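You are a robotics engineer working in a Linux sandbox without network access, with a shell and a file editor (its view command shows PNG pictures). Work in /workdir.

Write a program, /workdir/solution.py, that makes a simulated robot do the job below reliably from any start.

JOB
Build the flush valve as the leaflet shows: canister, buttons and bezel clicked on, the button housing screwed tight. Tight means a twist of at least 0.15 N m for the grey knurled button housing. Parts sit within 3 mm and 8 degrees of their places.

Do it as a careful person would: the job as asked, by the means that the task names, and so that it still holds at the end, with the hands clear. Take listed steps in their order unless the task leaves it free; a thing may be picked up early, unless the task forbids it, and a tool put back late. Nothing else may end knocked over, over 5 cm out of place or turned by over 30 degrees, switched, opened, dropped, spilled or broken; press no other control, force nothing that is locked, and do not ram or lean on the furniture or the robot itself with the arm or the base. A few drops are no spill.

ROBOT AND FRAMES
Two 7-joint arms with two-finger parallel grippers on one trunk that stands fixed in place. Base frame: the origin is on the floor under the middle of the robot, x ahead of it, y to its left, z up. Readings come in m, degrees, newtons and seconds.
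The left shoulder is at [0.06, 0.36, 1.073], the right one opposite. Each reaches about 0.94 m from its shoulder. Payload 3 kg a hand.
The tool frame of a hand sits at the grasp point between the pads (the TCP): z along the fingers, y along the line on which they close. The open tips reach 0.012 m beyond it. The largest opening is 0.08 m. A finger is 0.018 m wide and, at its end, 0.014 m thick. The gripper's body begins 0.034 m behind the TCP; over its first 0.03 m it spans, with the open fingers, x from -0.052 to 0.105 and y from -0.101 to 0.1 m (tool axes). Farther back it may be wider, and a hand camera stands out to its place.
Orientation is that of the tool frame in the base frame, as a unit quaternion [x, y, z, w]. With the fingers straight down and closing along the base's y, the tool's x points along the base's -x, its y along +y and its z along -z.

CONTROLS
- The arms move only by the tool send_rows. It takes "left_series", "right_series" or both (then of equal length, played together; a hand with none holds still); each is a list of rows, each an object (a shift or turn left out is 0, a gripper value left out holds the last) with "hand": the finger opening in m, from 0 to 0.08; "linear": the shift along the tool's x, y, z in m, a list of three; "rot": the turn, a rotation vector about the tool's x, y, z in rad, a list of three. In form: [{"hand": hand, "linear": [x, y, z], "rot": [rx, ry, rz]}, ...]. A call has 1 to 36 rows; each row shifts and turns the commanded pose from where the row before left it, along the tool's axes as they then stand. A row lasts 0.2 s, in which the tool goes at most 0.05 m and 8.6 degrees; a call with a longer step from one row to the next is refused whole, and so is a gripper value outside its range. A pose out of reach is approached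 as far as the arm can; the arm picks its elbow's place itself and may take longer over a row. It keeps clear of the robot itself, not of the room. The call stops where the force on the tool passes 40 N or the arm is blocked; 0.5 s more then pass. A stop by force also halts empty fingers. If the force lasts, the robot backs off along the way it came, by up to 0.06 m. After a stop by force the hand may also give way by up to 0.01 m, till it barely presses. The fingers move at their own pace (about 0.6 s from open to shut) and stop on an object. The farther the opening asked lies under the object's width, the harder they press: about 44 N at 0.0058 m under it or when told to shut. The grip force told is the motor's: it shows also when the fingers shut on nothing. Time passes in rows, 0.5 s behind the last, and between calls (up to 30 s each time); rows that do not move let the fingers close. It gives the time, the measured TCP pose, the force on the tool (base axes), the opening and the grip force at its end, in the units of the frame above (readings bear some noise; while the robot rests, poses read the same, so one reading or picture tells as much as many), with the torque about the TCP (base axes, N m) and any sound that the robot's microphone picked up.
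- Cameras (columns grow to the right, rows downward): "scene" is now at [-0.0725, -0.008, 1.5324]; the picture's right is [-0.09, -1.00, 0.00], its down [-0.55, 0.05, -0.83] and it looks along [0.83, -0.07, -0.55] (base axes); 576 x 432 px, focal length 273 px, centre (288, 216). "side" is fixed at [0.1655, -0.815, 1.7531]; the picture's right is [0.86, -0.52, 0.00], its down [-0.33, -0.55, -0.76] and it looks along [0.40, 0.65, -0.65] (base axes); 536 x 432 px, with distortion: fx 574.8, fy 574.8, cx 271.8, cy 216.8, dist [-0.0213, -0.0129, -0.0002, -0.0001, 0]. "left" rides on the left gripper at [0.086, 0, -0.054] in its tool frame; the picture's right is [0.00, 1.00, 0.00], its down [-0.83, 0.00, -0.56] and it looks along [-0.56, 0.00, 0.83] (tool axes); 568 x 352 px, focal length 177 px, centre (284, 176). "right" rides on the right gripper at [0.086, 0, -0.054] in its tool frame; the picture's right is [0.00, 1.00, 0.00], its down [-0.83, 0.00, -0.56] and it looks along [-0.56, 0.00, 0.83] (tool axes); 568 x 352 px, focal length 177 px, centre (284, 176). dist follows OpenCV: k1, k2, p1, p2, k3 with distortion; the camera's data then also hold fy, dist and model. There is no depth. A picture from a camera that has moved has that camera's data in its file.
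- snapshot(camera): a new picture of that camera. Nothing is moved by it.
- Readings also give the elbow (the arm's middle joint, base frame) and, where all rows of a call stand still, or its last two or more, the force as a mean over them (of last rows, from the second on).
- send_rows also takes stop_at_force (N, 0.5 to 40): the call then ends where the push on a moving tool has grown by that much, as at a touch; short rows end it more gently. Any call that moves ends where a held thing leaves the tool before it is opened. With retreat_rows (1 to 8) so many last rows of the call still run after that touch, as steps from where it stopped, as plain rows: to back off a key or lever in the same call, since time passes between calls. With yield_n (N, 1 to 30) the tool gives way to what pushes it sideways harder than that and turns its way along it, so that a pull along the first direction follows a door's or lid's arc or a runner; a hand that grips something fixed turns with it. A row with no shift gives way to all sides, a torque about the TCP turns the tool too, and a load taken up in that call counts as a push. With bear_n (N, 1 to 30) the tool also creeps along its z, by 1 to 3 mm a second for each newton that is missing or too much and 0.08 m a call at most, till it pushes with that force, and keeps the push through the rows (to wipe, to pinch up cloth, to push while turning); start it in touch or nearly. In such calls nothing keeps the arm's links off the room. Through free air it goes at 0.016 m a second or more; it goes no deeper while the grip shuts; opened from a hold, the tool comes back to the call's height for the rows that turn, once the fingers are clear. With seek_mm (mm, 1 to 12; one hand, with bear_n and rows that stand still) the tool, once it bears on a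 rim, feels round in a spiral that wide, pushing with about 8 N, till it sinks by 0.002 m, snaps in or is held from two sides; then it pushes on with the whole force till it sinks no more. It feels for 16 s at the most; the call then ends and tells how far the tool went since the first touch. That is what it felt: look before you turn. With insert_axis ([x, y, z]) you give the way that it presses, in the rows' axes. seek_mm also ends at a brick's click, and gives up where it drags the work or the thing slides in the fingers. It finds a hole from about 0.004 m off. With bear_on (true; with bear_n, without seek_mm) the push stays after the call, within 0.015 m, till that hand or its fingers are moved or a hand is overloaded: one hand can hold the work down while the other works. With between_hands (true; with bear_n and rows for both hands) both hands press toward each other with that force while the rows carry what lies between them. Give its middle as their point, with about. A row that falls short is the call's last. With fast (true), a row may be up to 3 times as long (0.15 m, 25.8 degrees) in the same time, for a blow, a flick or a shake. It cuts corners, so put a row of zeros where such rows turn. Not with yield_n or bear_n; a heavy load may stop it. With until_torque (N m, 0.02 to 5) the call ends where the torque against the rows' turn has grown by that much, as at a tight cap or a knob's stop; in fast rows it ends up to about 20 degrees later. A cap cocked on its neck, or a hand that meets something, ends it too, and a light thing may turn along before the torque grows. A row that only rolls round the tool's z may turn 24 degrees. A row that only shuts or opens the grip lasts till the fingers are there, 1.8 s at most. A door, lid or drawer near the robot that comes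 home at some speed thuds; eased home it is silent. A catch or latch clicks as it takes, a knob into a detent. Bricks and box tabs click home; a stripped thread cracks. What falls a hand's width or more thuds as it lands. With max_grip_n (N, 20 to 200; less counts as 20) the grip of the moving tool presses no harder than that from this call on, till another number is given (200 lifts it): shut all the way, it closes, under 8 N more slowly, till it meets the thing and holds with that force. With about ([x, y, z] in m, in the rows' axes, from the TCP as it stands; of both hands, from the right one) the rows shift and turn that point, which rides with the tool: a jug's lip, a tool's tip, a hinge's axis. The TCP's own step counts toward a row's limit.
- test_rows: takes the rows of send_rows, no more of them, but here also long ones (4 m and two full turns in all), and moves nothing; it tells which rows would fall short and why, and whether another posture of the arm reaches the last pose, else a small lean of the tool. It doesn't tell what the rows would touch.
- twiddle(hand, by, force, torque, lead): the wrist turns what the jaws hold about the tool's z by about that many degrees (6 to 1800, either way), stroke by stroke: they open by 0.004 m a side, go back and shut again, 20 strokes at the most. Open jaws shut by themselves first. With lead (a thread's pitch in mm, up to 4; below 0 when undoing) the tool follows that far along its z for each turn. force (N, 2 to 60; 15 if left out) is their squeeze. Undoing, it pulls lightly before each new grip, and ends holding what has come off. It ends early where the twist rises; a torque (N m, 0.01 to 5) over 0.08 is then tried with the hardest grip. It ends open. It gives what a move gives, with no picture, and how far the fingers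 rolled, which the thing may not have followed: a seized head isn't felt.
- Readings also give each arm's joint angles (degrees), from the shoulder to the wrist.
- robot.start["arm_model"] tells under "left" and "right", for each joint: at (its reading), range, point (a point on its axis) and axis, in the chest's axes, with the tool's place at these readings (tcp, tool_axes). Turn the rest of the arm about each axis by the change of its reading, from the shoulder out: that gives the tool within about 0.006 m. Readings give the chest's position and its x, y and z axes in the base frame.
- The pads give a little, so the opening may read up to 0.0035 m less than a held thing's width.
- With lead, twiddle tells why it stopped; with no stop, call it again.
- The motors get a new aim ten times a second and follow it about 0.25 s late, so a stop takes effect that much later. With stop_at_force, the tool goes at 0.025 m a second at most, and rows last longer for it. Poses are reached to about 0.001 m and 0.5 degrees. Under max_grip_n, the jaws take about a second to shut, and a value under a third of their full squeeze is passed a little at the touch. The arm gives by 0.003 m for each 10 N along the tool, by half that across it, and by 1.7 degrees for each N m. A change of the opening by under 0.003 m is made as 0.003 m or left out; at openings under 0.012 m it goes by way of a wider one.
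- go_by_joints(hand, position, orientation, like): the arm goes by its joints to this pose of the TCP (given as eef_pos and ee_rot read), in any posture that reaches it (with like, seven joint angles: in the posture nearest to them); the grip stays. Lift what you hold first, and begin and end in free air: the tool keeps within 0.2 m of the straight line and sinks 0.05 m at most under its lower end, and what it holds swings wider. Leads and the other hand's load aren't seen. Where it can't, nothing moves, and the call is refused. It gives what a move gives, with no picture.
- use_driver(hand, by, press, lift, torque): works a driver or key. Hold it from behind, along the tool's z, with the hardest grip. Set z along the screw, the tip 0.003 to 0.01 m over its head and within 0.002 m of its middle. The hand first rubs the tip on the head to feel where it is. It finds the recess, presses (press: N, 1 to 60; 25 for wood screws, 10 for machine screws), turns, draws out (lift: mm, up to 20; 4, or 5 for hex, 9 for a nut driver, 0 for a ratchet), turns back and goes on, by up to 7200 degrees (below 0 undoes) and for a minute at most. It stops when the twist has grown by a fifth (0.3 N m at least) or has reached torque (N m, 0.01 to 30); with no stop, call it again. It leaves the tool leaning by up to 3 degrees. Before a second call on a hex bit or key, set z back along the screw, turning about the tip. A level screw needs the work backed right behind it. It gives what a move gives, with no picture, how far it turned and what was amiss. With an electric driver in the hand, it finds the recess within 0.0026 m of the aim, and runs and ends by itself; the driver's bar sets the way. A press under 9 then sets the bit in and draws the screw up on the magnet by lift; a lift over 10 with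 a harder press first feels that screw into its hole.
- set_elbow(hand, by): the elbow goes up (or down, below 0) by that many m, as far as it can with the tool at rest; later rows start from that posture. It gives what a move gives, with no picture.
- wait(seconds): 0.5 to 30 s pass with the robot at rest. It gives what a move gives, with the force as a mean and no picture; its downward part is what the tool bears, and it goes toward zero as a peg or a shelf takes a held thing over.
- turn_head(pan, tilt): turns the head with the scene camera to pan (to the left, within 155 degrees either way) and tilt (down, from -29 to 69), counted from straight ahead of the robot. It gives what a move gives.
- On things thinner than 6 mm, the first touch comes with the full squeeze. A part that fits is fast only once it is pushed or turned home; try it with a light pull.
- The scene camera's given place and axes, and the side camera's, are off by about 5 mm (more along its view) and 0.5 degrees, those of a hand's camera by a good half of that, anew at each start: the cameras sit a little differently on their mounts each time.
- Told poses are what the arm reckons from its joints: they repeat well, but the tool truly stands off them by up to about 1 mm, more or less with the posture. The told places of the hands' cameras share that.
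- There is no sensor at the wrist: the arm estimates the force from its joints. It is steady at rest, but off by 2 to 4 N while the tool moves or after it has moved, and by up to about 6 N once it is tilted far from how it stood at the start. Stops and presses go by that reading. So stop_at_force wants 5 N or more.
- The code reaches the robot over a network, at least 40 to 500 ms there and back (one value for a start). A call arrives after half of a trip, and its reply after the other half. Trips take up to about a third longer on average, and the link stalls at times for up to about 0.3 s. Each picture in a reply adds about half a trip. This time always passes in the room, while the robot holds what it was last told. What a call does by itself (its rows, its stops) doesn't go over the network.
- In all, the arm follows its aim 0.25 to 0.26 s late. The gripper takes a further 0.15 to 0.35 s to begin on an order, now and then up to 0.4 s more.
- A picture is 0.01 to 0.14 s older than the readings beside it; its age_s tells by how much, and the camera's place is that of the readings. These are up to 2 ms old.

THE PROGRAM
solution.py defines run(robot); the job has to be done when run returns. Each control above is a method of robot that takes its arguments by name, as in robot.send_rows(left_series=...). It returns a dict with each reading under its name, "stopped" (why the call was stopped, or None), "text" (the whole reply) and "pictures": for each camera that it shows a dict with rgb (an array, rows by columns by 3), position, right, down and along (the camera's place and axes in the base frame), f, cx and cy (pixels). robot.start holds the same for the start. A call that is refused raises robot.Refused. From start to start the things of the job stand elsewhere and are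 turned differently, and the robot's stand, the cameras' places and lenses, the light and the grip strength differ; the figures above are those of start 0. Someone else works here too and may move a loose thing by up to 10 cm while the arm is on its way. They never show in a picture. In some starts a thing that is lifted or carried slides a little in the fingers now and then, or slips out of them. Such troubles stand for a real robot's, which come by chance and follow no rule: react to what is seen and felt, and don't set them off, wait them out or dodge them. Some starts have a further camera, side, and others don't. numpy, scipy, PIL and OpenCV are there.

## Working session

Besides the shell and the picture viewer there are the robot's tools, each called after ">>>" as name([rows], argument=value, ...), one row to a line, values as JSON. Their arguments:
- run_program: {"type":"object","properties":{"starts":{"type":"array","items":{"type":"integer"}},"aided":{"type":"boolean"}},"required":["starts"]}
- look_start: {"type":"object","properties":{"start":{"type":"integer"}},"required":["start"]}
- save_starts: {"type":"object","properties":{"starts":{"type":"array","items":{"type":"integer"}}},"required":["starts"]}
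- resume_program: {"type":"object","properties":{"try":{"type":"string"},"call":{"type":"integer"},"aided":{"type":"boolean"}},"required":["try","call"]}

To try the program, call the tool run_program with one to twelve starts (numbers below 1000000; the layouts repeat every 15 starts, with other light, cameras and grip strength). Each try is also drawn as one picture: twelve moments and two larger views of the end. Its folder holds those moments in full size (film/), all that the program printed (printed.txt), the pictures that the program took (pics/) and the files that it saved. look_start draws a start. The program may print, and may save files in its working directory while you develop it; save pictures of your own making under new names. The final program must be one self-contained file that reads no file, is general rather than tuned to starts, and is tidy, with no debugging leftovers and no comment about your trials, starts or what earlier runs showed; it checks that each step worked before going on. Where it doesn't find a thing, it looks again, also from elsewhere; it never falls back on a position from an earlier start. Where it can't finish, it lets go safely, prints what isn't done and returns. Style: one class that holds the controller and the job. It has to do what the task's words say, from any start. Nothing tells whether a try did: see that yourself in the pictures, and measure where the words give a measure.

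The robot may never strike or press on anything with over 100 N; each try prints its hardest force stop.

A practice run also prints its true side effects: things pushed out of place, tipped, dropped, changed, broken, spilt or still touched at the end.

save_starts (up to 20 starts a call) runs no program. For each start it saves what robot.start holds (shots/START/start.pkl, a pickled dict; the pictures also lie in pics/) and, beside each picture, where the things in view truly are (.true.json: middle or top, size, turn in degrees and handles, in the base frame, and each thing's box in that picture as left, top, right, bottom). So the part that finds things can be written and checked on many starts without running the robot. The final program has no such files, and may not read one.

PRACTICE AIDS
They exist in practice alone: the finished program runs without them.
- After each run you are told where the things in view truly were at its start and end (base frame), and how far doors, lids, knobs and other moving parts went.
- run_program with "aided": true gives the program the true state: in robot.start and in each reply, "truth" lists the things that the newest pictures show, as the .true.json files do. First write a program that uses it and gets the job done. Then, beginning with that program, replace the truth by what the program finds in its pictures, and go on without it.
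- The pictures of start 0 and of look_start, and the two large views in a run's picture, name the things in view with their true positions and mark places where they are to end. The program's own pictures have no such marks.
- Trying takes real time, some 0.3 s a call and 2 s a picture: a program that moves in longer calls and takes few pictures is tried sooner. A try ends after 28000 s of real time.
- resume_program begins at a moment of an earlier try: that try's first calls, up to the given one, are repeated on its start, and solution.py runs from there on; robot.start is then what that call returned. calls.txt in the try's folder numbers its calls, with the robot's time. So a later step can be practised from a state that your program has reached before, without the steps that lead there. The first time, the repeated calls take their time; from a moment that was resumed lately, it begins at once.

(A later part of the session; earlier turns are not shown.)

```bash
            for hand in HANDS:
                near = [name for name, T in self.world.items() if T[1, 3] * SENSE[hand] > -0.05]
                self.calibrate(hand, views[hand], near, windows)
        self.find_board()
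        self.leaflet = self.find_leaflet(views['left'] + views['right'])

    def look_around(self, hand, near):
        """Pictures from over a place, the wrist going round."""
        self.park(HANDS[hand == 'left'])
        p, views = np.array([np.clip(near[0] + 0.02, 0.55, 0.8), near[1], TABLE + 0.19]), []
        p[:2] += (SHOULDER[hand] - p)[:2] * max(1 - 0.74 / np.linalg.norm((SHOULDER[hand] - p)[:2]), 0)
        for roll in (0, 90, -90, -180):
            T = pose(p, hand_axes(bearing(hand, p) + SENSE[hand] * roll))
            while self.clearance(apply(T, self.bulk(hand, 0.08))) < 0.012 and T[2, 3] < TABLE + 0.24:
                T = shifted(T, UP * 0.01)
            self.travel(hand, T, 0.08, rest=2)
            views.append(self.snap(hand))
        return views

    def locate(self, name, views, middle, size):
        """Looks in the views for a part that stands, lies or has fallen onto the valve. Tells whether it is there."""
        def plausible(peaks):
            return [(score, T) for score, T in peaks[:20] if score > 0.1 and apart(name, T, self.world)
                    and all(np.linalg.norm(middle_of(name, T) - p) > 0.008 for p in self.false_leads)][:4]

        peaks = plausible(self.search(name, views, middle, size))
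        if height_of(name) > 0.015:
            for score, T in plausible(self.search(name, views, middle, size, lying=True)):
                peaks += [(score, T), (score, lying_pose(name, middle_of(name, T) - UP * middle_of(
                    name, lying_pose(name, np.zeros(3), 0))[2], heading_along(T) + 180))]
        if name == list(STEPS)[len(self.built)]:
            levels = np.linspace(0, min(STEPS[name].entry, 12), 3) * MM
            peaks += self.by_colour(name, [(0.5, shifted(self.goal(name), UP * z)) for z in levels], views, middle)
        best = 0.2
        for score, T in peaks:
            near = sorted(views, key=lambda view: np.linalg.norm((self.camera(view) - T)[:3, 3]))[:5]
            found, share = self.fit({name: T}, near, (3, 3, 0.5, 0, 0, 10))
            self.log('   candidate %.2f %.2f -> %.2f' % (score, share, share * np.sqrt(score)), ps(T))
            if share * np.sqrt(score) > best:
                best, self.world[name] = share * np.sqrt(score), shifted(found[name], UP * (T - found[name])[2, 3])
        return name in self.world

    def find_again(self, name, near):
        """Looks for a part round about where it was last, and then over the whole table."""
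        hands = sorted(HANDS, key=lambda hand: np.linalg.norm(near - SHOULDER[hand]))
        for hand, whole in ((hands[0], False), (hands[0], True), (hands[1], True)):
            views = self.survey_views(hand, 0.04) if whole else self.look_around(hand, near)
            area = (HALF[hand], 0.29) if whole else (near, 0.17)
            if self.locate_valve(views, *area) if name == 'seat' else self.locate(name, views, *area):
                return
        raise Trouble(f'the {name} is not to be found')

    def locate_valve(self, views, middle, size):
        """Looks in the views for the valve, shifted or turned as a whole. Tells whether it is there."""
        seat = self.world['seat']
        places = [pose(seat[:3, 3], yawed(by) @ seat[:3, :3]) for by in range(-36, 13, 12)]
        for _, T in self.search('seat', views, middle, size)[:4]:
            places += [T, pose(T[:3, 3], seat[:3, :3])]
        guesses = [{name: T @ invert(seat) @ self.world[name] for name in self.built} for T in places]
        return self.measure(guesses, views[-5:], (3, 3, 1, 0, 0, 8), 0.35)
'''
open(p,'w').write(s)
p='src/a_head.py'; s=open(p).read()
s=s.replace('''def toppled(T):''','''def heading_along(T):
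    """Where the top end of a lying part points."""
    return np.degrees(np.arctan2(T[1, 2], T[0, 2]))


def toppled(T):''')
s=s.replace("CELL = 0.002\n","CELL = 0.002\nHALF = {'left': (0.75, 0.19), 'right': (0.75, -0.19)}\n")
open(p,'w').write(s)
E
cat > src/c_job.py <<'E'

    # ------------------------------------------------------------------ planning

    def goal(self, name):
        """Where a part is to go, judging by the part that takes it."""
        step = STEPS[name]
        mate = self.world[step.mate]
        yaw = yaw_of(mate)
        if step.mate == 'canister':
            along = self.world['pipe'][:3, 3] + self.world['pipe'][:3, 2] * 0.11 - mate[:3, 3]
            yaw = np.degrees(np.arctan2(along[1], along[0])) + THREAD_TURN * (name == 'housing')
        return pose(mate[:3, 3], yawed(yaw)) @ pose(np.array(step.place) * MM)

    def on_valve(self, name):
        """The target of putting a part in its place: its poses, the way in, and how far it may be let fall."""
        step = STEPS[name]
        slack = 0 if step.click or name == 'housing' else max(step.entry - 8, 0) * MM
        poses = [self.goal(name) @ pose(np.zeros(3), yawed(by)) for by in range(0, 360, step.symmetry or 10)]
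        return SimpleNamespace(poses=poses, entry=step.entry * MM, slack=slack, final=True)

    def on_table(self, name):
        """The targets of setting a part down on a free spot: standing, or else lying with its foot to the back."""
        room = {tuple(p): self.clearance(p[None], [name])
                for p in grid(np.arange(0.6, 0.77, 0.02), np.arange(-0.3, 0.31, 0.02), [TABLE])}
        spots = []
        for p in np.array(sorted(room, key=lambda p: 0.05 * (p[0] + abs(p[1])) - min(room[p], 0.08))):
            if room[tuple(p)] > radius_of(name) + 0.012 and all(np.linalg.norm(p - q) > 0.07 for q in spots):
                spots.append(p)
        standing = [pose(p, yawed(by)) for p in spots[:4] for by in range(0, 360, 15)]
        lying = [lying_pose(name, p, by) for p in spots[:6] for by in range(150, 211, 15)]
        lying = [T for T in lying if self.clearance(apply(T, hull_points(name)), [name]) > 0.012]
        return [SimpleNamespace(poses=poses, entry=0.0, slack=0.02, final=False) for poses in (standing, lying)]

    def rate(self, hand, T, points, skip, rise, slack=0.0):
        """How good a tool pose is (below 0: no good), and how far within slack it must be raised to be free."""
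        roll, lean = wrist_roll(hand, T), 180 - tilt_of(T)
        aside = abs(np.degrees(np.arcsin(T[:3, 2] @ yawed(bearing(hand, T[:3, 3]))[:, 1])))
        if lean > 80 or aside > 45 or abs(roll + 45) > 150 - aside / 2:
            return -1.0, 0.0
        reach = min(spare_reach(hand, shifted(T, UP * z)) for z in (0, rise)) - 0.01
        if reach < 0:
            return -1.0, 0.0
        points = np.vstack([apply(T, points), wrist_centre(hand, T) + grid([-0.05, 0.05], [-0.05, 0.05], [-0.07])])
        raised = max(TABLE + 0.001 - points[:, 2].min(), 0)
        while raised <= slack and (gap := self.clearance(points + UP * raised, [skip]) - 0.002) < 0:
            raised += max(-gap, 0.001)
        if raised > slack:
            return -1.0, 0.0
        return (3 + min(gap / 0.02, 1) + min(reach / 0.03, 1) - abs(roll) / 900 * (1 + min(lean, 20) / 5)
                - (lean + aside) / 100 - raised / 0.05), raised

    def standing_grips(self, hand, name):
        """Tool poses to take a part that stands, in groups that hold a round part alike."""
        step, T = STEPS[name], self.world[name]
        first, stride = (yaw_of(T), 180) if name == 'brace' else (bearing(hand, T[:3, 3]), 10)
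        for pitch in range(-50, 76, 5):
            tips = 0.012 * np.cos(np.radians(pitch)) + 0.009 * abs(np.sin(np.radians(pitch)))
            height = max(step.grip * MM, step.floor * MM + tips + 0.0025, TABLE - T[2, 3] + tips + 0.0015)
            yield [pose(T[:3, 3] + UP * height, hand_axes(first + by, pitch)) for by in range(0, 360, stride)]

    def lying_grips(self, hand, name):
        """Tool poses to take a part that lies; for a thin one, a corner of the pads comes to its axis."""
        step, T = STEPS[name], self.world[name]
        shut = gripper_points(step.width * MM + 0.005)
        heights = np.linspace(max(step.floor * MM, 0) + 0.004, height_of(name) - 0.004, 7)
        for height, pitch, flip in product(heights, range(-50, 31, 5), (0, 180)):
            group = []
            for side in (0, -10, 10, -20, 20) if step.width > 20 else (0,):
                R = turn(T[:3, 2] * np.radians(side)) @ hand_axes(heading_along(T) + flip, pitch)
                corner = R @ [0.009 * np.sign(pitch), 0, 0.012]
                for part in (0, 0.2, 0.4, 0.6, 0.7, 0.8):
                    P = pose(apply(T, UP * height) - part * corner, R)
                    fingers = apply(P, gripper_points(step.width * MM + PLAY)[:108])
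                    if fingers[:, 2].min() > TABLE + 0.0012 and self.clearance(fingers, [name]) > 0.002:
                        group += [P] * (not touches(name, apply(invert(T) @ P, shut), 0.002))
                        break
            yield group

    def best_place(self, hand, name, inside, target):
        """The best way to bring a part, held at that pose in the tool frame, to the target; or None."""
        points, plans = gripper_points(STEPS[name].width * MM + PLAY), []
        for goal in target.poses:
            place = goal @ invert(inside)
            score, drop = self.rate(hand, place, points, name, target.entry + 0.02, target.slack)
            if score > 0:
                plans.append(SimpleNamespace(score=score, hand=hand, goal=goal, place=place, drop=drop, final=target.final))
        return max(plans, key=lambda plan: plan.score, default=None)

    def plan(self, name, targets):
        """The best hand and tool poses to take a part where it is and to bring it to the first target possible."""
        step, T = STEPS[name], self.world[name]
        points, picks = gripper_points(step.width * MM + PLAY), []
        for hand in HANDS:
            for group in (self.lying_grips if toppled(T) else self.standing_grips)(hand, name):
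                rated = [(self.rate(hand, P, points, name, 0.05)[0], hand, P) for P in group]
                rated = sorted(((score + self.dice.uniform(0, 0.2 * self.attempt), hand, P)
                                for score, hand, P in rated if score > 0), key=lambda pick: -pick[0])
                picks += rated if step.symmetry else rated[:1]
        for target in targets:
            best = None
            for score, hand, P in sorted(picks, key=lambda pick: -pick[0]):
                if best and score + 5 < best.score:
                    break
                plan = self.best_place(hand, name, invert(P) @ T, target)
                if plan and (not best or score + plan.score > best.score):
                    best, plan.pick, plan.score = plan, P, score + plan.score
            if best:
                return best
        raise self.missing(name, f'no arm can take the {name} where it is')

    # ------------------------------------------------------------------ measuring

    def look(self, hand, hover, opening=None):
        """Pictures from both sides of the hover pose, where there is room, and then from that pose."""
        views = []
        first = np.sign(hover[:3, 1] @ (self.aimed(hand) - hover)[:3, 3]) or 1
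        for side in (first, -first):
            for shift, rise in ((0.045, 0.01), (0.03, 0.01), (0.045, 0.04), (0.03, 0.04)):
                T = shifted(hover, hover[:3, 1] * side * shift + UP * rise)
                if spare_reach(hand, T) > 0.006 and self.clearance(apply(T, self.bulk(hand, opening))) > 0.008:
                    self.travel(hand, T, opening, rest=2)
                    views.append(self.snap(hand))
                    break
        self.travel(hand, hover, opening, rest=2)
        return views + [self.snap(hand)]

    def measure(self, guesses, views, spread, least):
        """Measures things that stand as one, from the best guess; their known height trues up the camera.

        Tells whether at least that share of their edges was found."""
        guess, (found, share) = max(((guess, self.fit(guess, views, spread)) for guess in guesses), key=lambda g: g[1][1])
        if share >= least:
            name, hand = next(iter(found)), views[0].hand
            sink = UP * (middle_of(name, guess[name]) - middle_of(name, found[name]))[2]
            sink *= abs(sink[2]) < 0.0025
            self.world.update({name: shifted(T, sink) for name, T in found.items()})
            self.mount[hand] = shifted(self.mount[hand], sink @ views[0].tool[:3, :3])
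        return share >= least

    def measure_loose(self, name, views):
        before = self.world[name]
        others = [T for score, T in self.search(name, views, middle_of(name, before), 0.06, toppled(before))[:2]
                  if score > 0.2 and apart(name, T, self.world) and np.linalg.norm((T - before)[:3, 3]) > 0.002]
        lean = 1.5 if toppled(before) or name in ('pipe', 'green rod', 'blue rod') else 0
        if not self.measure([{name: T} for T in [before] + others], views, (3, 3, 1, lean, lean, 10),
                            0.33 if self.attempt else 0.45):
            raise self.missing(name, f'the {name} is not where it was')

    def measure_valve(self, mate, views):
        """Measures the valve as a whole, and then the part of it that matters now."""
        before = self.world['seat'][:3, 3]
        if not (self.measure([{name: self.world[name] for name in self.built}], views, (3, 3, 1, 0, 0, 4), 0.3)
                or self.locate_valve(views, before, 0.13)):
            raise self.missing('seat', 'the valve is not where it was')
        names = self.built[self.built.index(mate):] if mate == 'housing' else [mate]
        if names != self.built:
            self.world.update(self.fit({name: self.world[name] for name in names}, views, (1, 1, 0.5, 0, 0, 3),
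                                       windows=(3, 2, 1.5, 1.5))[0])

    def measure_held(self, hand, views):
        """Measures how the part sits in the fingers, where it may have slid down or swung round."""
        held = self.held[hand]
        found, share = self.fit({held.name: held.pose}, views, (0.6, 1, 0.5, 0.5, 0.7, 0.7), in_hand=True)
        if share < 0.62:
            down = -views[-1].tool[2, :3]
            for slide, swing in product((0, 0.004, 0.008), np.radians((0, -7, 7, -14, 14))):
                guess = pose(down * slide, turn([0, swing, 0])) @ held.pose
                other, more = self.fit({held.name: guess}, views, (2, 1, 2, 1, 4, 1), in_hand=True)
                if more > share + 0.06:
                    found, share = other, more
        if share < 0.3:
            raise Trouble(f'the {held.name} does not sit in the fingers as it should')
        held.pose = found[held.name]

    # ------------------------------------------------------------------ handling

    def settle(self, hand, goal, point):
        """Comes down on the goal, and again until a point that rides with the tool is well over its mark."""
        for attempt in range(4):
            self.go(hand, *[shifted(goal, UP * 0.005)][:attempt], goal, step=0.005, rest=2)
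            miss = apply(self.tool(hand), point) - apply(goal, point)
            self.log('   settle', miss * 1000)
            if np.linalg.norm(miss[:2]) < (0.3 + 0.1 * attempt) * MM:
                break

    def grasp(self, hand, name, pick):
        """Looks at a part from close by and shuts the fingers on it."""
        width, before = STEPS[name].width * MM, self.world[name]
        grip = invert(before) @ pick
        hover = shifted(pick, UP * (apply(before, hull_points(name))[:, 2].max() + 0.028 - pick[2, 3]))
        self.park(HANDS[hand == 'left'])
        views = self.look(hand, hover, width + PLAY)
        if name in self.built:
            self.measure_valve(name, views)
        else:
            self.measure_loose(name, views)
        if not STEPS[name].symmetry and not toppled(before):
            self.world[name] = self.world[name] @ pose(np.zeros(3), yawed(yaw_of(before) - yaw_of(self.world[name])))
        if difference(self.world[name] @ grip, pick) > 0.025:
            raise Trouble(f'the {name} has been moved')
        pick = self.world[name] @ grip
        self.go(hand, shifted(pick, UP * (hover[2, 3] - pick[2, 3] - 0.008)), rest=0)
        if self.move(hand, shifted(pick, UP * 0.004), step=0.005, rest=0, stop_at_force=12):
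            raise self.missing(name, f'the fingers met something on their way down to the {name}')
        self.settle(hand, pick, np.zeros(3))
        self.set_fingers(hand, 0)
        self.log('grip', self.opening(hand) * 1000, self.reading[hand + '_grasp_force'], self.reading[hand + '_contact_force'])
        if abs(self.opening(hand) + 0.001 - width) > 0.003:
            raise self.missing(name, f'the fingers did not shut on the {name}')
        inside = invert(self.tool(hand)) @ self.world.pop(name)
        inside[1, 3] = -inside[1, :3] @ grip[:3, 3]
        self.held[hand] = SimpleNamespace(name=name, pose=inside)

    def release(self, hand):
        """Opens the fingers and draws them up clear of everything under them."""
        held, self.held[hand] = self.held[hand], None
        self.world[held.name] = self.tool(hand) @ held.pose
        self.set_fingers(hand, STEPS[held.name].width * MM + PLAY)
        rise = 0.02
        while rise < 0.15 and self.clearance(apply(shifted(self.aimed(hand), UP * rise), self.bulk(hand, 0))) < 0.012:
            rise += 0.005
        self.go(hand, shifted(self.aimed(hand), UP * rise), step=0.015, rest=2)

    def set_down(self, plan):
        """Lowers the held part onto the table and lets go of it."""
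        hand, name = plan.hand, self.held[plan.hand].name
        place = plan.goal @ invert(self.held[hand].pose)
        self.travel(hand, shifted(place, UP * (plan.drop + 0.006)))
        self.move(hand, shifted(place, UP * (plan.drop or -0.003)), step=0.002, stop_at_force=7)
        self.release(hand)
        self.world[name] = plan.goal

    def carrying_pose(self, plan, goal, rise):
        """The tool pose that has the held part upright, this far over the goal."""
        held = self.held[plan.hand]
        yaw, symmetry = yaw_of(plan.place @ held.pose), STEPS[held.name].symmetry
        if symmetry:
            yaw += wrap(yaw_of(goal) - yaw, symmetry)
        return pose(goal[:3, 3] + UP * rise, yawed(yaw)) @ invert(held.pose)

    def level(self, hand, goal):
        """How far the held part's foot is over the goal."""
        return (self.tool(hand) @ self.held[hand].pose)[2, 3] - goal[2, 3]

    def insert(self, name, plan):
        """Threads the held part on, as far as its place or as the fingers can follow it."""
        hand, step, clicks = plan.hand, STEPS[name], self.clicks
        over = step.entry * MM + 0.012
        for _ in range(3):
            hover = self.carrying_pose(plan, self.goal(name), over)
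            views = self.look(hand, hover)
            self.measure_valve(step.mate, views)
            self.measure_held(hand, views)
            goal, level = self.goal(name), step.entry * MM
            if difference(hover, self.carrying_pose(plan, goal, over)) > 0.012:
                plan = self.best_place(hand, name, self.held[hand].pose, self.on_valve(name))
                self.log('note replanned', bool(plan))
                if not plan:
                    break
                continue
            for nudge in NUDGES:
                line = shifted(goal, nudge)
                self.settle(hand, self.carrying_pose(plan, line, level + 0.0025), self.held[hand].pose[:3, 3])
                end = plan.drop or -0.003
                stopped = self.move(hand, self.carrying_pose(plan, line, max(level - 0.007, end)),
                                    step=step.push / 6000, stop_at_force=step.push)
                self.log('entry', bool(stopped), *self.state_of(hand, goal))
                if not stopped and level - 0.007 > end:
                    self.move(hand, self.carrying_pose(plan, line, end), step=0.003, stop_at_force=step.push)
                    self.log('down', '', *self.state_of(hand, goal))
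                level = self.level(hand, goal)
                if level < plan.drop + 0.003 or (step.click and self.clicks > clicks):
                    return
            self.go(hand, self.carrying_pose(plan, goal, over), step=0.01)
        raise Trouble(f'the {name} does not go on')

    def click(self, hand, force, clicks):
        """Presses the held part down, harder each time, until that many clicks have been heard.

        The way slants inward by as much as the arm bends outward."""
        for force in np.linspace(force, min(force + 14, 35), 3):
            if self.clicks < clicks:
                inward = yawed(bearing(hand, self.aimed(hand)[:3, 3])) @ [-0.1, 0, -1]
                self.move(hand, shifted(self.aimed(hand), inward * 0.025), step=0.002, stop_at_force=force)
                self.log('click', force, self.reading[hand + '_contact_force'])
        if self.clicks < clicks:
            raise Trouble(f'the {self.held[hand].name} did not click')

    def twist(self, hand, degrees, press, **options):
        """Turns the held housing clockwise while pressing on it, giving way to what pushes the tool sideways."""
        T, count = self.tool(hand), int(np.ceil(degrees / 8))
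        bend = yawed(bearing(hand, T[:3, 3]))[:, 0] * (press - self.push(hand)) * 0.055 * MM
        give = np.array(self.reading[hand + '_contact_force']) * [0.08, 0.08, 0] * MM
        rows = [{'rot': [0, 0, float(np.radians(degrees / count))]} for _ in range(count)] + [{}] * 3
        rows[0]['linear'] = ((give - bend) @ T[:3, :3]).tolist()
        self.call('send_rows', **{hand + '_series': rows}, bear_n=press, **options)
        self.aim[hand] = shifted(self.read_pose(hand), -UP * self.push(hand) * 0.55 * MM)
        self.turned += heading_of(hand, T) - heading_of(hand, self.tool(hand))
        self.log('twist %.0f' % degrees, (self.tool(hand) - T)[:3, 3] * 1000, 'roll %.0f turned %.0f' % (wrist_roll(hand, self.tool(hand)), self.turned),
                 self.reading[hand + '_contact_force'], self.reading[hand + '_moment'])
        return self.reading[hand + '_moment'][2]

    def unload(self, hand):
        for _ in range(3):
            if self.push(hand) > 4:
                T = self.tool(hand)
                self.aim[hand] = shifted(self.read_pose(hand), -UP * self.push(hand) * 0.55 * MM)
                self.move(hand, T, rest=2)

    def take_top(self, name, roll):
        """Takes the valve's top part from straight above, with the last joint at about that roll. Returns the hand."""
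        step = STEPS[name]
        p = apply(self.world[name], UP * max(step.grip, step.floor + 14.5) * MM)
        hand = min(HANDS, key=lambda hand: max(np.linalg.norm((p - SHOULDER[hand])[:2]), 0.77))
        self.grasp(hand, name, pose(p, hand_axes(bearing(hand, p) + SENSE[hand] * roll[hand])))
        return hand

    # ------------------------------------------------------------------ the job

    def draw_seat_near(self):
        """Shifts the seat a little if one of the arms would have to stretch over it."""
        def stretch(T, which=max):
            return which(np.linalg.norm((T[:3, 3] - SHOULDER[hand])[:2]) for hand in HANDS)

        def room(T):
            others = np.array([W[:2, 3] for name, W in self.world.items() if name not in self.built])
            return min(np.linalg.norm(others - apply(T, [x, 0, 0])[:2], axis=1).min() for x in (0, 0.058))

        seat = self.world['seat']
        if self.home is not None and stretch(seat, min) < 0.78:
            return
        limit = max(0.04, stretch(seat, min) - 0.765)
        places = [shifted(seat, by * limit) for by in grid(np.arange(-8, 1), np.arange(-8, 9), [0]) / 8
                  if np.linalg.norm(by) <= 1]
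        places = [T for T in places if room(T) >= min(room(seat), 0.078) and self.clearance(
            apply(T, hull_points('seat')) * [1, 1, 0] + UP * TABLE, self.built) > 0.015]
        best = min(places + [seat], key=lambda T: max(stretch(T), 0.755) + 0.1 * np.linalg.norm(T - seat))
        if stretch(seat) > 0.775 and stretch(seat) - stretch(best) > 0.01:
            plan = self.plan('seat', [SimpleNamespace(poses=[best], entry=0.0, slack=0.0, final=False)])
            self.log('===== seat', plan.hand, (best - seat)[:3, 3] * 1000)
            self.grasp(plan.hand, 'seat', plan.pick)
            self.go(plan.hand, shifted(self.aimed(plan.hand), UP * 0.005), step=0.003)
            self.set_down(plan)
            self.world.update({name: self.goal(name) for name in self.built[1:]})
        self.home = best

    def in_place(self, name):
        return not toppled(self.world[name]) and np.linalg.norm((self.world[name] - self.goal(name))[:3, 3]) < 0.003

    def check(self, hand, name):
        """Makes sure by eye that a part has ended in its place."""
        views = [self.snap(hand)]
        found, share = self.fit({name: self.goal(name)}, views, (1, 1, 1.5, 0, 0, 3))
        if share < 0.4:
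            views = self.look(hand, shifted(self.aimed(hand), UP * 0.02))
            found, share = self.fit({name: self.goal(name)}, views, (1, 1, 1.5, 0, 0, 3))
        self.world.update(found)
        self.tr(name)
        if share < 0.3 or not self.in_place(name):
            raise self.missing(name, f'the {name} has not ended in its place')

    def put_on(self, name):
        """Brings a part to its place or, where that cannot be, to a better spot. Tells whether it is in place."""
        step, clicks = STEPS[name], self.clicks
        loose = not step.click and name != 'housing'
        if len(self.built) < 3:
            self.draw_seat_near()
        if not (loose and self.in_place(name)):
            direct = not (step.symmetry and toppled(self.world[name]))
            plan = self.plan(name, [self.on_valve(name)] * direct + self.on_table(name))
            hand = plan.hand
            self.log('=====', name, hand, 'pitch %.0f %.0f rolls %.0f %.0f drop %.0f' % (180 - tilt_of(plan.pick), 180 - tilt_of(plan.place), wrist_roll(hand, plan.pick), wrist_roll(hand, plan.place), plan.drop * 1000), '' if plan.final else 'to table')
            self.grasp(hand, name, plan.pick)
            self.go(hand, shifted(self.aimed(hand), UP * 0.04), step=0.015)
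            self.mishap(hand, name)
            if not plan.final:
                self.set_down(plan)
                return False
            self.insert(name, plan)
            if step.click:
                self.click(hand, step.click, clicks + 1)
            if name == 'housing':
                self.built.append(name)
                return True
            self.release(hand)
            self.world[name] = self.goal(name)
            if loose:
                self.check(hand, name)
        self.world[name] = self.goal(name)
        self.built.append(name)
        return True

    def screw(self, name):
        """Runs the housing down its thread and twists it until the valve, pressed on the table, turns along."""
        hand = next((hand for hand in HANDS if self.held[hand]), None)
        yaw, twists = yaw_of(self.world['seat']), []
        while len(twists) < 4 or np.mean(twists[-4:]) < max(TIGHT, np.median(twists[:4]) + 0.15):
            if self.turned > THREAD_TURN + 400:
                raise Trouble('the housing does not get tight')
            room = 145 + SENSE[hand] * (wrist_roll(hand, self.tool(hand)) + 45) if hand else 0
            if room < 10 or tilt_of(self.tool(hand)) < 178 or len(twists) > 17:
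                if hand:
                    self.unload(hand)
                    self.release(hand)
                hand = self.take_top(name, {'left': 100, 'right': -190})
                self.tr('housing', 'canister', 'seat')
                if twists and wrap(yaw - yaw_of(self.world['seat'])) > 12:
                    break
                twists = twists[:4] * (len(twists) > 3)
            elif self.turned < THREAD_TURN - 45:
                self.twist(hand, min(room, 100, THREAD_TURN - 40 - self.turned), 8, until_torque=0.45)
            else:
                twists.append(self.twist(hand, 2.5 if self.turned > THREAD_TURN - 20 else 4, 28))
        self.log('turned', self.turned)
        self.unload(hand)
        self.release(hand)
        return True

    def press_home(self, name):
        """Presses on the valve's top part if a click has been heard to come undone."""
        clicks = sum(STEPS[part].click > 0 for part in self.built)
        if self.clicks < clicks:
            hand = self.take_top(name, {'left': 0, 'right': 0})
            self.click(hand, STEPS['canister'].click, clicks)
            self.unload(hand)
            self.release(hand)
        return True

    def free_hands(self):
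        """Lets go of whatever the hands hold, in its place or on the table, and draws them up."""
        for hand, held in self.held.items():
            if held and held.name in self.built:
                self.unload(hand)
                self.release(hand)
            elif held:
                plans = (self.best_place(hand, held.name, held.pose, target) for target in self.on_table(held.name))
                plan = next(filter(None, plans), None)
                if not plan:
                    raise Trouble(f'there is no room to set the {held.name} down')
                self.set_down(plan)
            elif self.opening(hand) > 0.003 and self.reading[hand + '_grasp_force'] > 5:
                self.set_fingers(hand, self.opening(hand) + PLAY)
            if self.aimed(hand)[2, 3] < TABLE + 0.17:
                self.move(hand, shifted(self.aimed(hand), UP * (TABLE + 0.175 - self.aimed(hand)[2, 3])))

    def persist(self, action, name):
        """Does one step until it has worked; after any trouble, frees the hands and finds what is missing."""
        troubled = False
        for self.attempt in range(8):
            try:
                if troubled:
                    self.free_hands()
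                for part in [part for part in ('seat', name) if part in self.lost]:
                    self.find_again(part, self.lost[part])
                    self.tr(part)
                    self.log('note found', part, ps(self.world[part]))
                    self.lost.pop(part, None)
                if action(name):
                    return
            except Trouble as trouble:
                troubled = True
                print(f'{name}: {trouble}')
                self.log('note', trouble)
                self.checkpoint('trouble')
        raise Trouble(f'giving up on the {name}')
E
python - <<'E'
p='/workdir/src/dev.py'; s=open(p).read()
s=s.replace("""    def call(s,control,**kw):
        rep=super().call(control,**kw); s.ncall+=1
""","""    def state_of(self, hand, goal):
        T = self.tool(hand) @ self.held[hand].pose
        return (T[:3, 3] - goal[:3, 3]) * 1000, '%.2f' % tilt_of(T), self.reading[hand + '_contact_force'], self.opening(hand) * 1000
    def mishap(s,hand,name):
        \"\"\"practice only: lets a part fall over on purpose\"\"\"
        if name not in s.topple: return
        way=s.topple.pop(name); T=s.tool(hand); low=apply(T@s.held[hand].pose,UP*0)
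        d=yawed(way)[:,0]; lean=28 if height_of(name)>1.8*STEPS[name].width*MM else 65
        G=pose(T[:3,3]+UP*.02+(np.array([-.06,0,0]) if name in ON_BOARD or name=='tube' else 0),turn(np.cross(UP,d)*np.radians(lean))@T[:3,:3])
        s.move(hand,G); held=s.held[hand]; s.held[hand]=None; s.world[name]=s.tool(hand)@held.pose; s.set_fingers(hand,.08)
        raise s.missing(name,'the %s was let fall'%name)
    def note(s,control,kw,rep):
        s.ncall+=1
""")
s=s.replace("""extra or '')
        return rep
""","""extra or '')
""")
s=s.replace("s.last_plan=None;","s.topple={};")
s=s.replace("'built','truth','snaps','pops','ncall')","'built','truth','clicks','ncall','lost','false_leads','home','turned','topple')")
s=s.replace("c=sorted([(sc,T) for sc,m,T in C if m==n],key=lambda o:-o[0])","c=sorted(C[n],key=lambda o:-o[0])")
s=s.replace("""            if n=='seat': p-=R@[0.015,0,0]
            out[n]=pose(p,R)""","""            if n=='seat': p-=R@[0.015,0,0]
            if t.get('tilt',0)>20: p=np.array(t['centre']); R=R@turn([0,np.radians(t['tilt']),0])
            out[n]=pose(p,R)""")
s=s.replace("def ps(T): return '%s yaw %.1f tilt %.2f'%(T[:3,3]*1000,yaw_of(T),tilt_of(T))","def ps(T): return '%s yaw %.1f tilt %.1f'%(np.round(T[:3,3]*1000,1),heading_along(T) if toppled(T) else yaw_of(T),tilt_of(T))")
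open(p,'w').write(s)
E
cat > src/x4.py <<'E'
def run(robot):
    b=Dev(robot)
    try:
        if 'BLOB' in globals():
            b.restore(BLOB)
            if b.lost or any(b.held.values()): b.free_hands()
        else:
            b.topple=dict(globals().get('TOPPLE',{}))
            b.survey(0); b.built=['seat']
            b.log('leaflet',ps(b.leaflet)); b.log('err',*['%s %.1f'%(n[:4],1000*np.linalg.norm((T-b.truth[n])[:3,3])) for n,T in b.world.items() if n in b.truth])
            b.checkpoint('survey')
        b.topple.update(globals().get('MORE',{}))
        for name in list(STEPS)[len(b.built):]:
            b.persist(b.put_on,name)
            if name=='housing': b.checkpoint('screw'); b.persist(b.screw,name)
            if name in('housing','bezel'): b.persist(b.press_home,name)
            b.checkpoint(name)
        for hand in HANDS: b.park(hand)
        print('done',b.reading['clock'],b.clicks)
    except Exception:
        b.log(traceback.format_exc()); print(traceback.format_exc()[-100:])
    b.dump()
E
./mk.sh x4 && cat > o2.py <<'E'
from off import *
LEAF=pickle.load(open('leaflets.pkl','rb'))
def layout(s):
    th={}
    for f in glob.glob(f'shots/{s}/pics/*.true.json'):
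        for t in json.load(open(f))['things']: th[t['name']]=t
    w=true_poses(th.values())
    if 'board' not in w: w['board']=pose((w['washer'][:3,3]+w['pipe'][:3,3])/2*[1,1,0]+UP*TABLE,w['pipe'][:3,:3])
    return w
def leaflet(s):
    if s in LEAF:
        t=LEAF[s]; R=yawed(t['yaw']+90); return pose(np.array([*t['centre'][:2],TABLE])-R[:,0]*.0945,R)
    f=glob.glob('runs/019_start%d/state_44.pkl'%(120+s))
    return pickle.load(open(f[0],'rb'))['leaflet'] if f else None
def desc(p): return '%s p%d>%d %d>%d d%d %.1f%s'%(p.hand[0],round(180-tilt_of(p.pick)),round(180-tilt_of(p.place)),round(wrist_roll(p.hand,p.pick)),round(wrist_roll(p.hand,p.place)),round(p.drop*1000),p.score,'' if p.final else ' LIE' if toppled(p.goal) else ' STAND')
def fresh(s):
    b=builder(); b.world=layout(s); b.leaflet=leaflet(s); b.built=['seat']
    b.log=lambda *a:None; b.grasp=lambda *a:None; b.go=lambda *a,**k:None; b.set_down=lambda p:b.world.update(seat=p.goal)
    return b
if __name__=='__main__':
  for s in range(15):
    b=fresh(s); out=[]
    t=time.time(); b.draw_seat_near()
    for n in list(STEPS)[1:]:
        try:
            p=b.plan(n,[b.on_valve(n)]+b.on_table(n)); out.append(n[:3]+':'+desc(p))
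        except Trouble as e: out.append('**'+n+' FAIL**')
        b.world[n]=b.goal(n); b.built.append(n)
        if n=='housing': b.world[n]=b.world[n]@pose([0,0,-0.006],yawed(-THREAD_TURN))
    print(s,'%.1fs'%(time.time()-t),' | '.join(out))
E
python o2.py
```

```text
0 19.5s was:r p0>0 -10>3 d12 7.8 | tub:l p25>25 0>3 d0 9.4 | flo:l p0>0 0>-5 d43 8.1 | rin:l p0>0 0>1 d22 8.6 | can:l p0>0 0>-2 d0 9.4 | pip:r p0>0 0>-28 d0 10.0 | bra:l p0>0 -76>88 d0 8.4 | hou:l p0>0 20>42 d0 9.8 | gre:r p0>0 0>0 d1 8.3 | blu:r p5>5 0>-2 d2 8.1 | sma:r p0>0 -20>-11 d0 9.2 | lar:l p0>0 90>70 d0 8.5 | bez:l p0>0 0>-41 d0 9.3
1 17.6s was:r p5>5 -10>32 d12 7.6 | tub:l p50>50 -10>1 d0 8.0 | flo:l p5>5 -10>4 d43 8.0 | rin:l p5>5 0>5 d21 8.5 | can:l p5>5 0>2 d0 9.3 | pip:r p0>0 0>78 d0 9.5 | bra:l p10>10 67>-28 d0 8.6 | hou:l p5>5 -70>1 d0 9.6 | gre:r p5>5 0>-2 d2 8.1 | blu:r p5>5 0>47 d2 8.0 | sma:r p5>5 10>62 d0 8.9 | lar:r p10>10 30>73 d0 6.9 | bez:l p5>5 0>13 d0 9.2
2 17.0s was:r p20>20 -20>-9 d9 7.2 | tub:l p5>5 0>2 d0 9.9 | flo:l p0>0 0>-4 d43 8.1 | rin:l p0>0 -10>0 d22 8.6 | can:l p45>45 0>1 d0 8.4 | pip:r p10>10 0>-73 d0 9.5 | bra:l p0>0 -63>-52 d0 8.8 | hou:l p0>0 -50>-12 d0 9.8 | gre:r p10>10 0>-3 d2 7.9 | blu:r p10>10 0>-25 d2 7.7 | sma:r p0>0 0>-54 d0 9.2 | lar:r p0>0 -120>-48 d0 8.5 | bez:r p0>0 0>6 d0 9.4
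3 13.9s was:r p15>15 -10>-19 d9 6.8 | tub:l p15>15 0>5 d0 9.7 | flo:l p0>0 10>-3 d43 8.1 | rin:l p0>0 0>-4 d22 8.6 | can:l p10>10 0>-2 d0 9.3 | pip:r p10>10 0>-73 d0 9.4 | bra:l p10>10 -79>-47 d0 7.5 | hou:l p0>0 -70>-3 d0 9.8 | gre:r p15>15 0>-3 d3 7.8 | blu:r p15>15 0>-24 d3 7.7 | sma:r p0>0 20>-57 d0 9.2 | lar:r p0>0 -110>-55 d0 8.1 | bez:r p0>0 0>32 d0 9.3
4 15.6s was:r p15>15 10>5 d9 7.4 | tub:l p20>20 0>-3 d0 9.6 | flo:l p0>0 10>28 d44 8.1 | rin:l p0>0 0>-3 d22 8.6 | can:l p5>5 0>3 d0 9.4 | pip:r p10>10 0>-49 d0 9.5 | bra:l p0>0 -79>-71 d0 8.4 | hou:l p0>0 0>56 d0 9.9 | gre:r p10>10 0>1 d2 7.9 | blu:r p10>10 0>-1 d2 7.9 | sma:r p5>5 -120>-46 d0 7.4 | lar:r p0>0 -20>-27 d0 9.2 | bez:r p0>0 0>10 d0 9.4
5 19.7s was:r p20>20 0>3 d9 7.4 | tub:l p15>15 0>-3 d0 9.7 | flo:l p0>0 0>-1 d43 8.1 | rin:l p0>0 -20>1 d22 8.5 | can:l p45>45 0>-1 d0 7.8 | pip:r p0>0 0>-30 d0 10.0 | bra:l p0>0 -61>84 d0 9.1 | hou:l p0>0 50>34 d0 9.8 | gre:r p5>5 0>-2 d2 8.1 | blu:r p10>10 0>-4 d2 8.0 | sma:r p0>0 -80>-10 d0 9.1 | lar:r p5>5 10>-2 d0 8.5 | bez:l p0>0 10>-40 d0 9.3
6 16.1s was:r p15>15 0>0 d9 7.5 | tub:l p25>25 30>2 d0 9.2 | flo:l p0>0 10>-1 d43 8.0 | rin:l p0>0 0>4 d22 8.6 | can:l p20>20 0>-3 d0 9.0 | pip:r p0>0 0>-43 d0 10.0 | bra:l p0>0 -85>-82 d0 8.9 | hou:l p0>0 20>46 d0 9.8 | gre:r p5>5 0>-4 d2 8.1 | blu:r p10>10 0>4 d2 8.0 | sma:r p5>5 0>-25 d0 9.1 | lar:r p10>10 -70>-24 d0 8.2 | bez:l p5>5 0>-19 d0 9.2
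7 17.2s was:r p10>10 0>-2 d10 7.6 | tub:l p35>35 10>-2 d0 9.1 | flo:l p5>5 0>-4 d43 8.0 | rin:r p5>5 0>7 d22 8.5 | can:l p45>45 0>0 d0 8.4 | pip:r p0>0 0>-56 d0 9.9 | bra:l p5>5 -78>-65 d0 8.0 | hou:l p5>5 -60>-20 d0 9.5 | gre:r p5>5 0>3 d2 8.1 | blu:r p5>5 0>-18 d2 8.0 | sma:r p0>0 -70>-37 d0 8.8 | lar:r p5>5 -10>-30 d0 8.4 | bez:r p5>5 -50>2 d0 9.1
8 18.6s was:r p20>20 10>-2 d9 7.3 | tub:l p10>10 0>-5 d0 9.7 | flo:l p5>5 -10>-1 d43 8.0 | rin:l p5>5 0>0 d21 8.5 | can:l p10>10 0>3 d0 9.2 | pip:r p10>10 0>-66 d0 9.5 | bra:l p15>15 -91>-61 d0 7.8 | hou:l p5>5 -30>-13 d0 9.6 | gre:r p15>15 0>4 d3 7.8 | blu:r p15>15 0>-17 d3 7.7 | sma:r p5>5 20>-45 d0 8.8 | lar:r p10>10 -40>-36 d0 8.3 | bez:l p10>10 0>12 d0 9.1
9 17.0s was:r p15>15 10>-4 d9 7.4 | tub:l p15>15 10>2 d0 9.6 | flo:l p0>0 40>0 d43 8.1 | rin:l p0>0 0>3 d22 8.6 | can:l p5>5 0>-1 d0 9.4 | pip:r p30>30 0>-27 d0 9.0 | bra:l p0>0 -46>84 d0 8.4 | hou:l p0>0 40>39 d0 9.8 | gre:r p30>30 0>2 d4 7.5 | blu:r p20>20 0>0 d3 7.7 | sma:r p0>0 -60>-7 d0 9.0 | lar:r p5>5 -10>-4 d0 8.7 | bez:r p0>0 0>29 d0 9.3
10 20.6s was:r p5>5 -20>34 d12 7.5 | tub:l p5>5 -30>2 d0 9.7 | flo:l p5>5 20>4 d43 8.0 | rin:l p5>5 0>0 d21 8.5 | can:l p10>10 0>-2 d0 9.3 | pip:r p5>5 0>60 d0 9.1 | bra:l p10>10 -105>-29 d0 8.4 | hou:l p5>5 -60>1 d0 9.7 | gre:r p5>5 0>0 d2 8.1 | blu:r p5>5 0>49 d2 7.9 | sma:l p10>10 0>-10 d0 9.0 | lar:r p0>0 -20>72 d0 8.7 | bez:r p5>5 0>-9 d0 9.2
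11 20.4s was:r p5>5 -20>-7 d12 7.6 | tub:l p20>20 -10>-5 d0 9.5 | flo:l p0>0 0>5 d43 8.1 | rin:l p0>0 -40>4 d22 8.5 | can:l p0>0 0>-3 d0 9.4 | pip:r p0>0 0>-70 d0 9.9 | bra:l p0>0 78>-55 d0 8.2 | hou:l p0>0 -60>-8 d0 9.8 | gre:r p0>0 0>-1 d1 8.3 | blu:r p0>0 0>-22 d1 8.2 | sma:r p0>0 0>-51 d0 9.2 | lar:r p0>0 -190>-49 d0 9.0 | bez:r p0>0 0>9 d0 9.4
12 14.2s was:r p0>0 20>3 d12 7.7 | tub:l p20>20 0>4 d0 9.6 | flo:l p0>0 0>3 d43 8.1 | rin:l p0>0 0>1 d22 8.6 | can:l p45>45 0>0 d0 8.3 | pip:r p10>10 0>-29 d0 9.7 | bra:l p0>0 88>87 d0 9.0 | hou:l p0>0 10>41 d0 9.9 | gre:r p10>10 0>0 d2 8.0 | blu:r p5>5 0>-2 d2 8.1 | sma:r p5>5 0>-10 d0 9.1 | lar:r p20>20 -10>-9 d0 8.7 | bez:r p0>0 -10>3 d0 9.4
13 13.9s was:r p0>0 10>-33 d12 7.8 | tub:l p0>0 90>-3 d0 9.7 | flo:l p0>0 -60>1 d43 8.1 | rin:l p0>0 -30>5 d22 8.5 | can:l p0>0 0>-2 d0 9.5 | pip:r p5>5 0>-97 d0 9.5 | bra:l p0>0 91>-32 d0 8.5 | hou:l p0>0 -70>9 d0 9.8 | gre:r p5>5 10>3 d2 8.1 | blu:r p0>0 0>-48 d1 8.2 | sma:r p0>0 -70>69 d0 9.0 | lar:r p0>0 -20>-70 d0 9.2 | bez:r p0>0 30>-5 d0 9.3
14 16.3s was:r p0>0 20>1 d12 7.8 | tub:l p35>35 -10>-4 d0 8.9 | flo:l p5>5 30>0 d43 7.7 | rin:l p0>0 -30>-3 d22 8.5 | can:l p10>10 0>4 d0 9.2 | pip:r p5>5 0>-52 d0 9.7 | bra:l p0>0 88>-69 d0 9.1 | hou:l p0>0 10>63 d0 9.8 | gre:r p5>5 0>-2 d2 8.1 | blu:r p0>0 0>-4 d1 8.2 | sma:r p5>5 0>-28 d0 9.0 | lar:r p0>0 0>-30 d0 9.2 | bez:r p0>0 0>5 d0 9.4
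```

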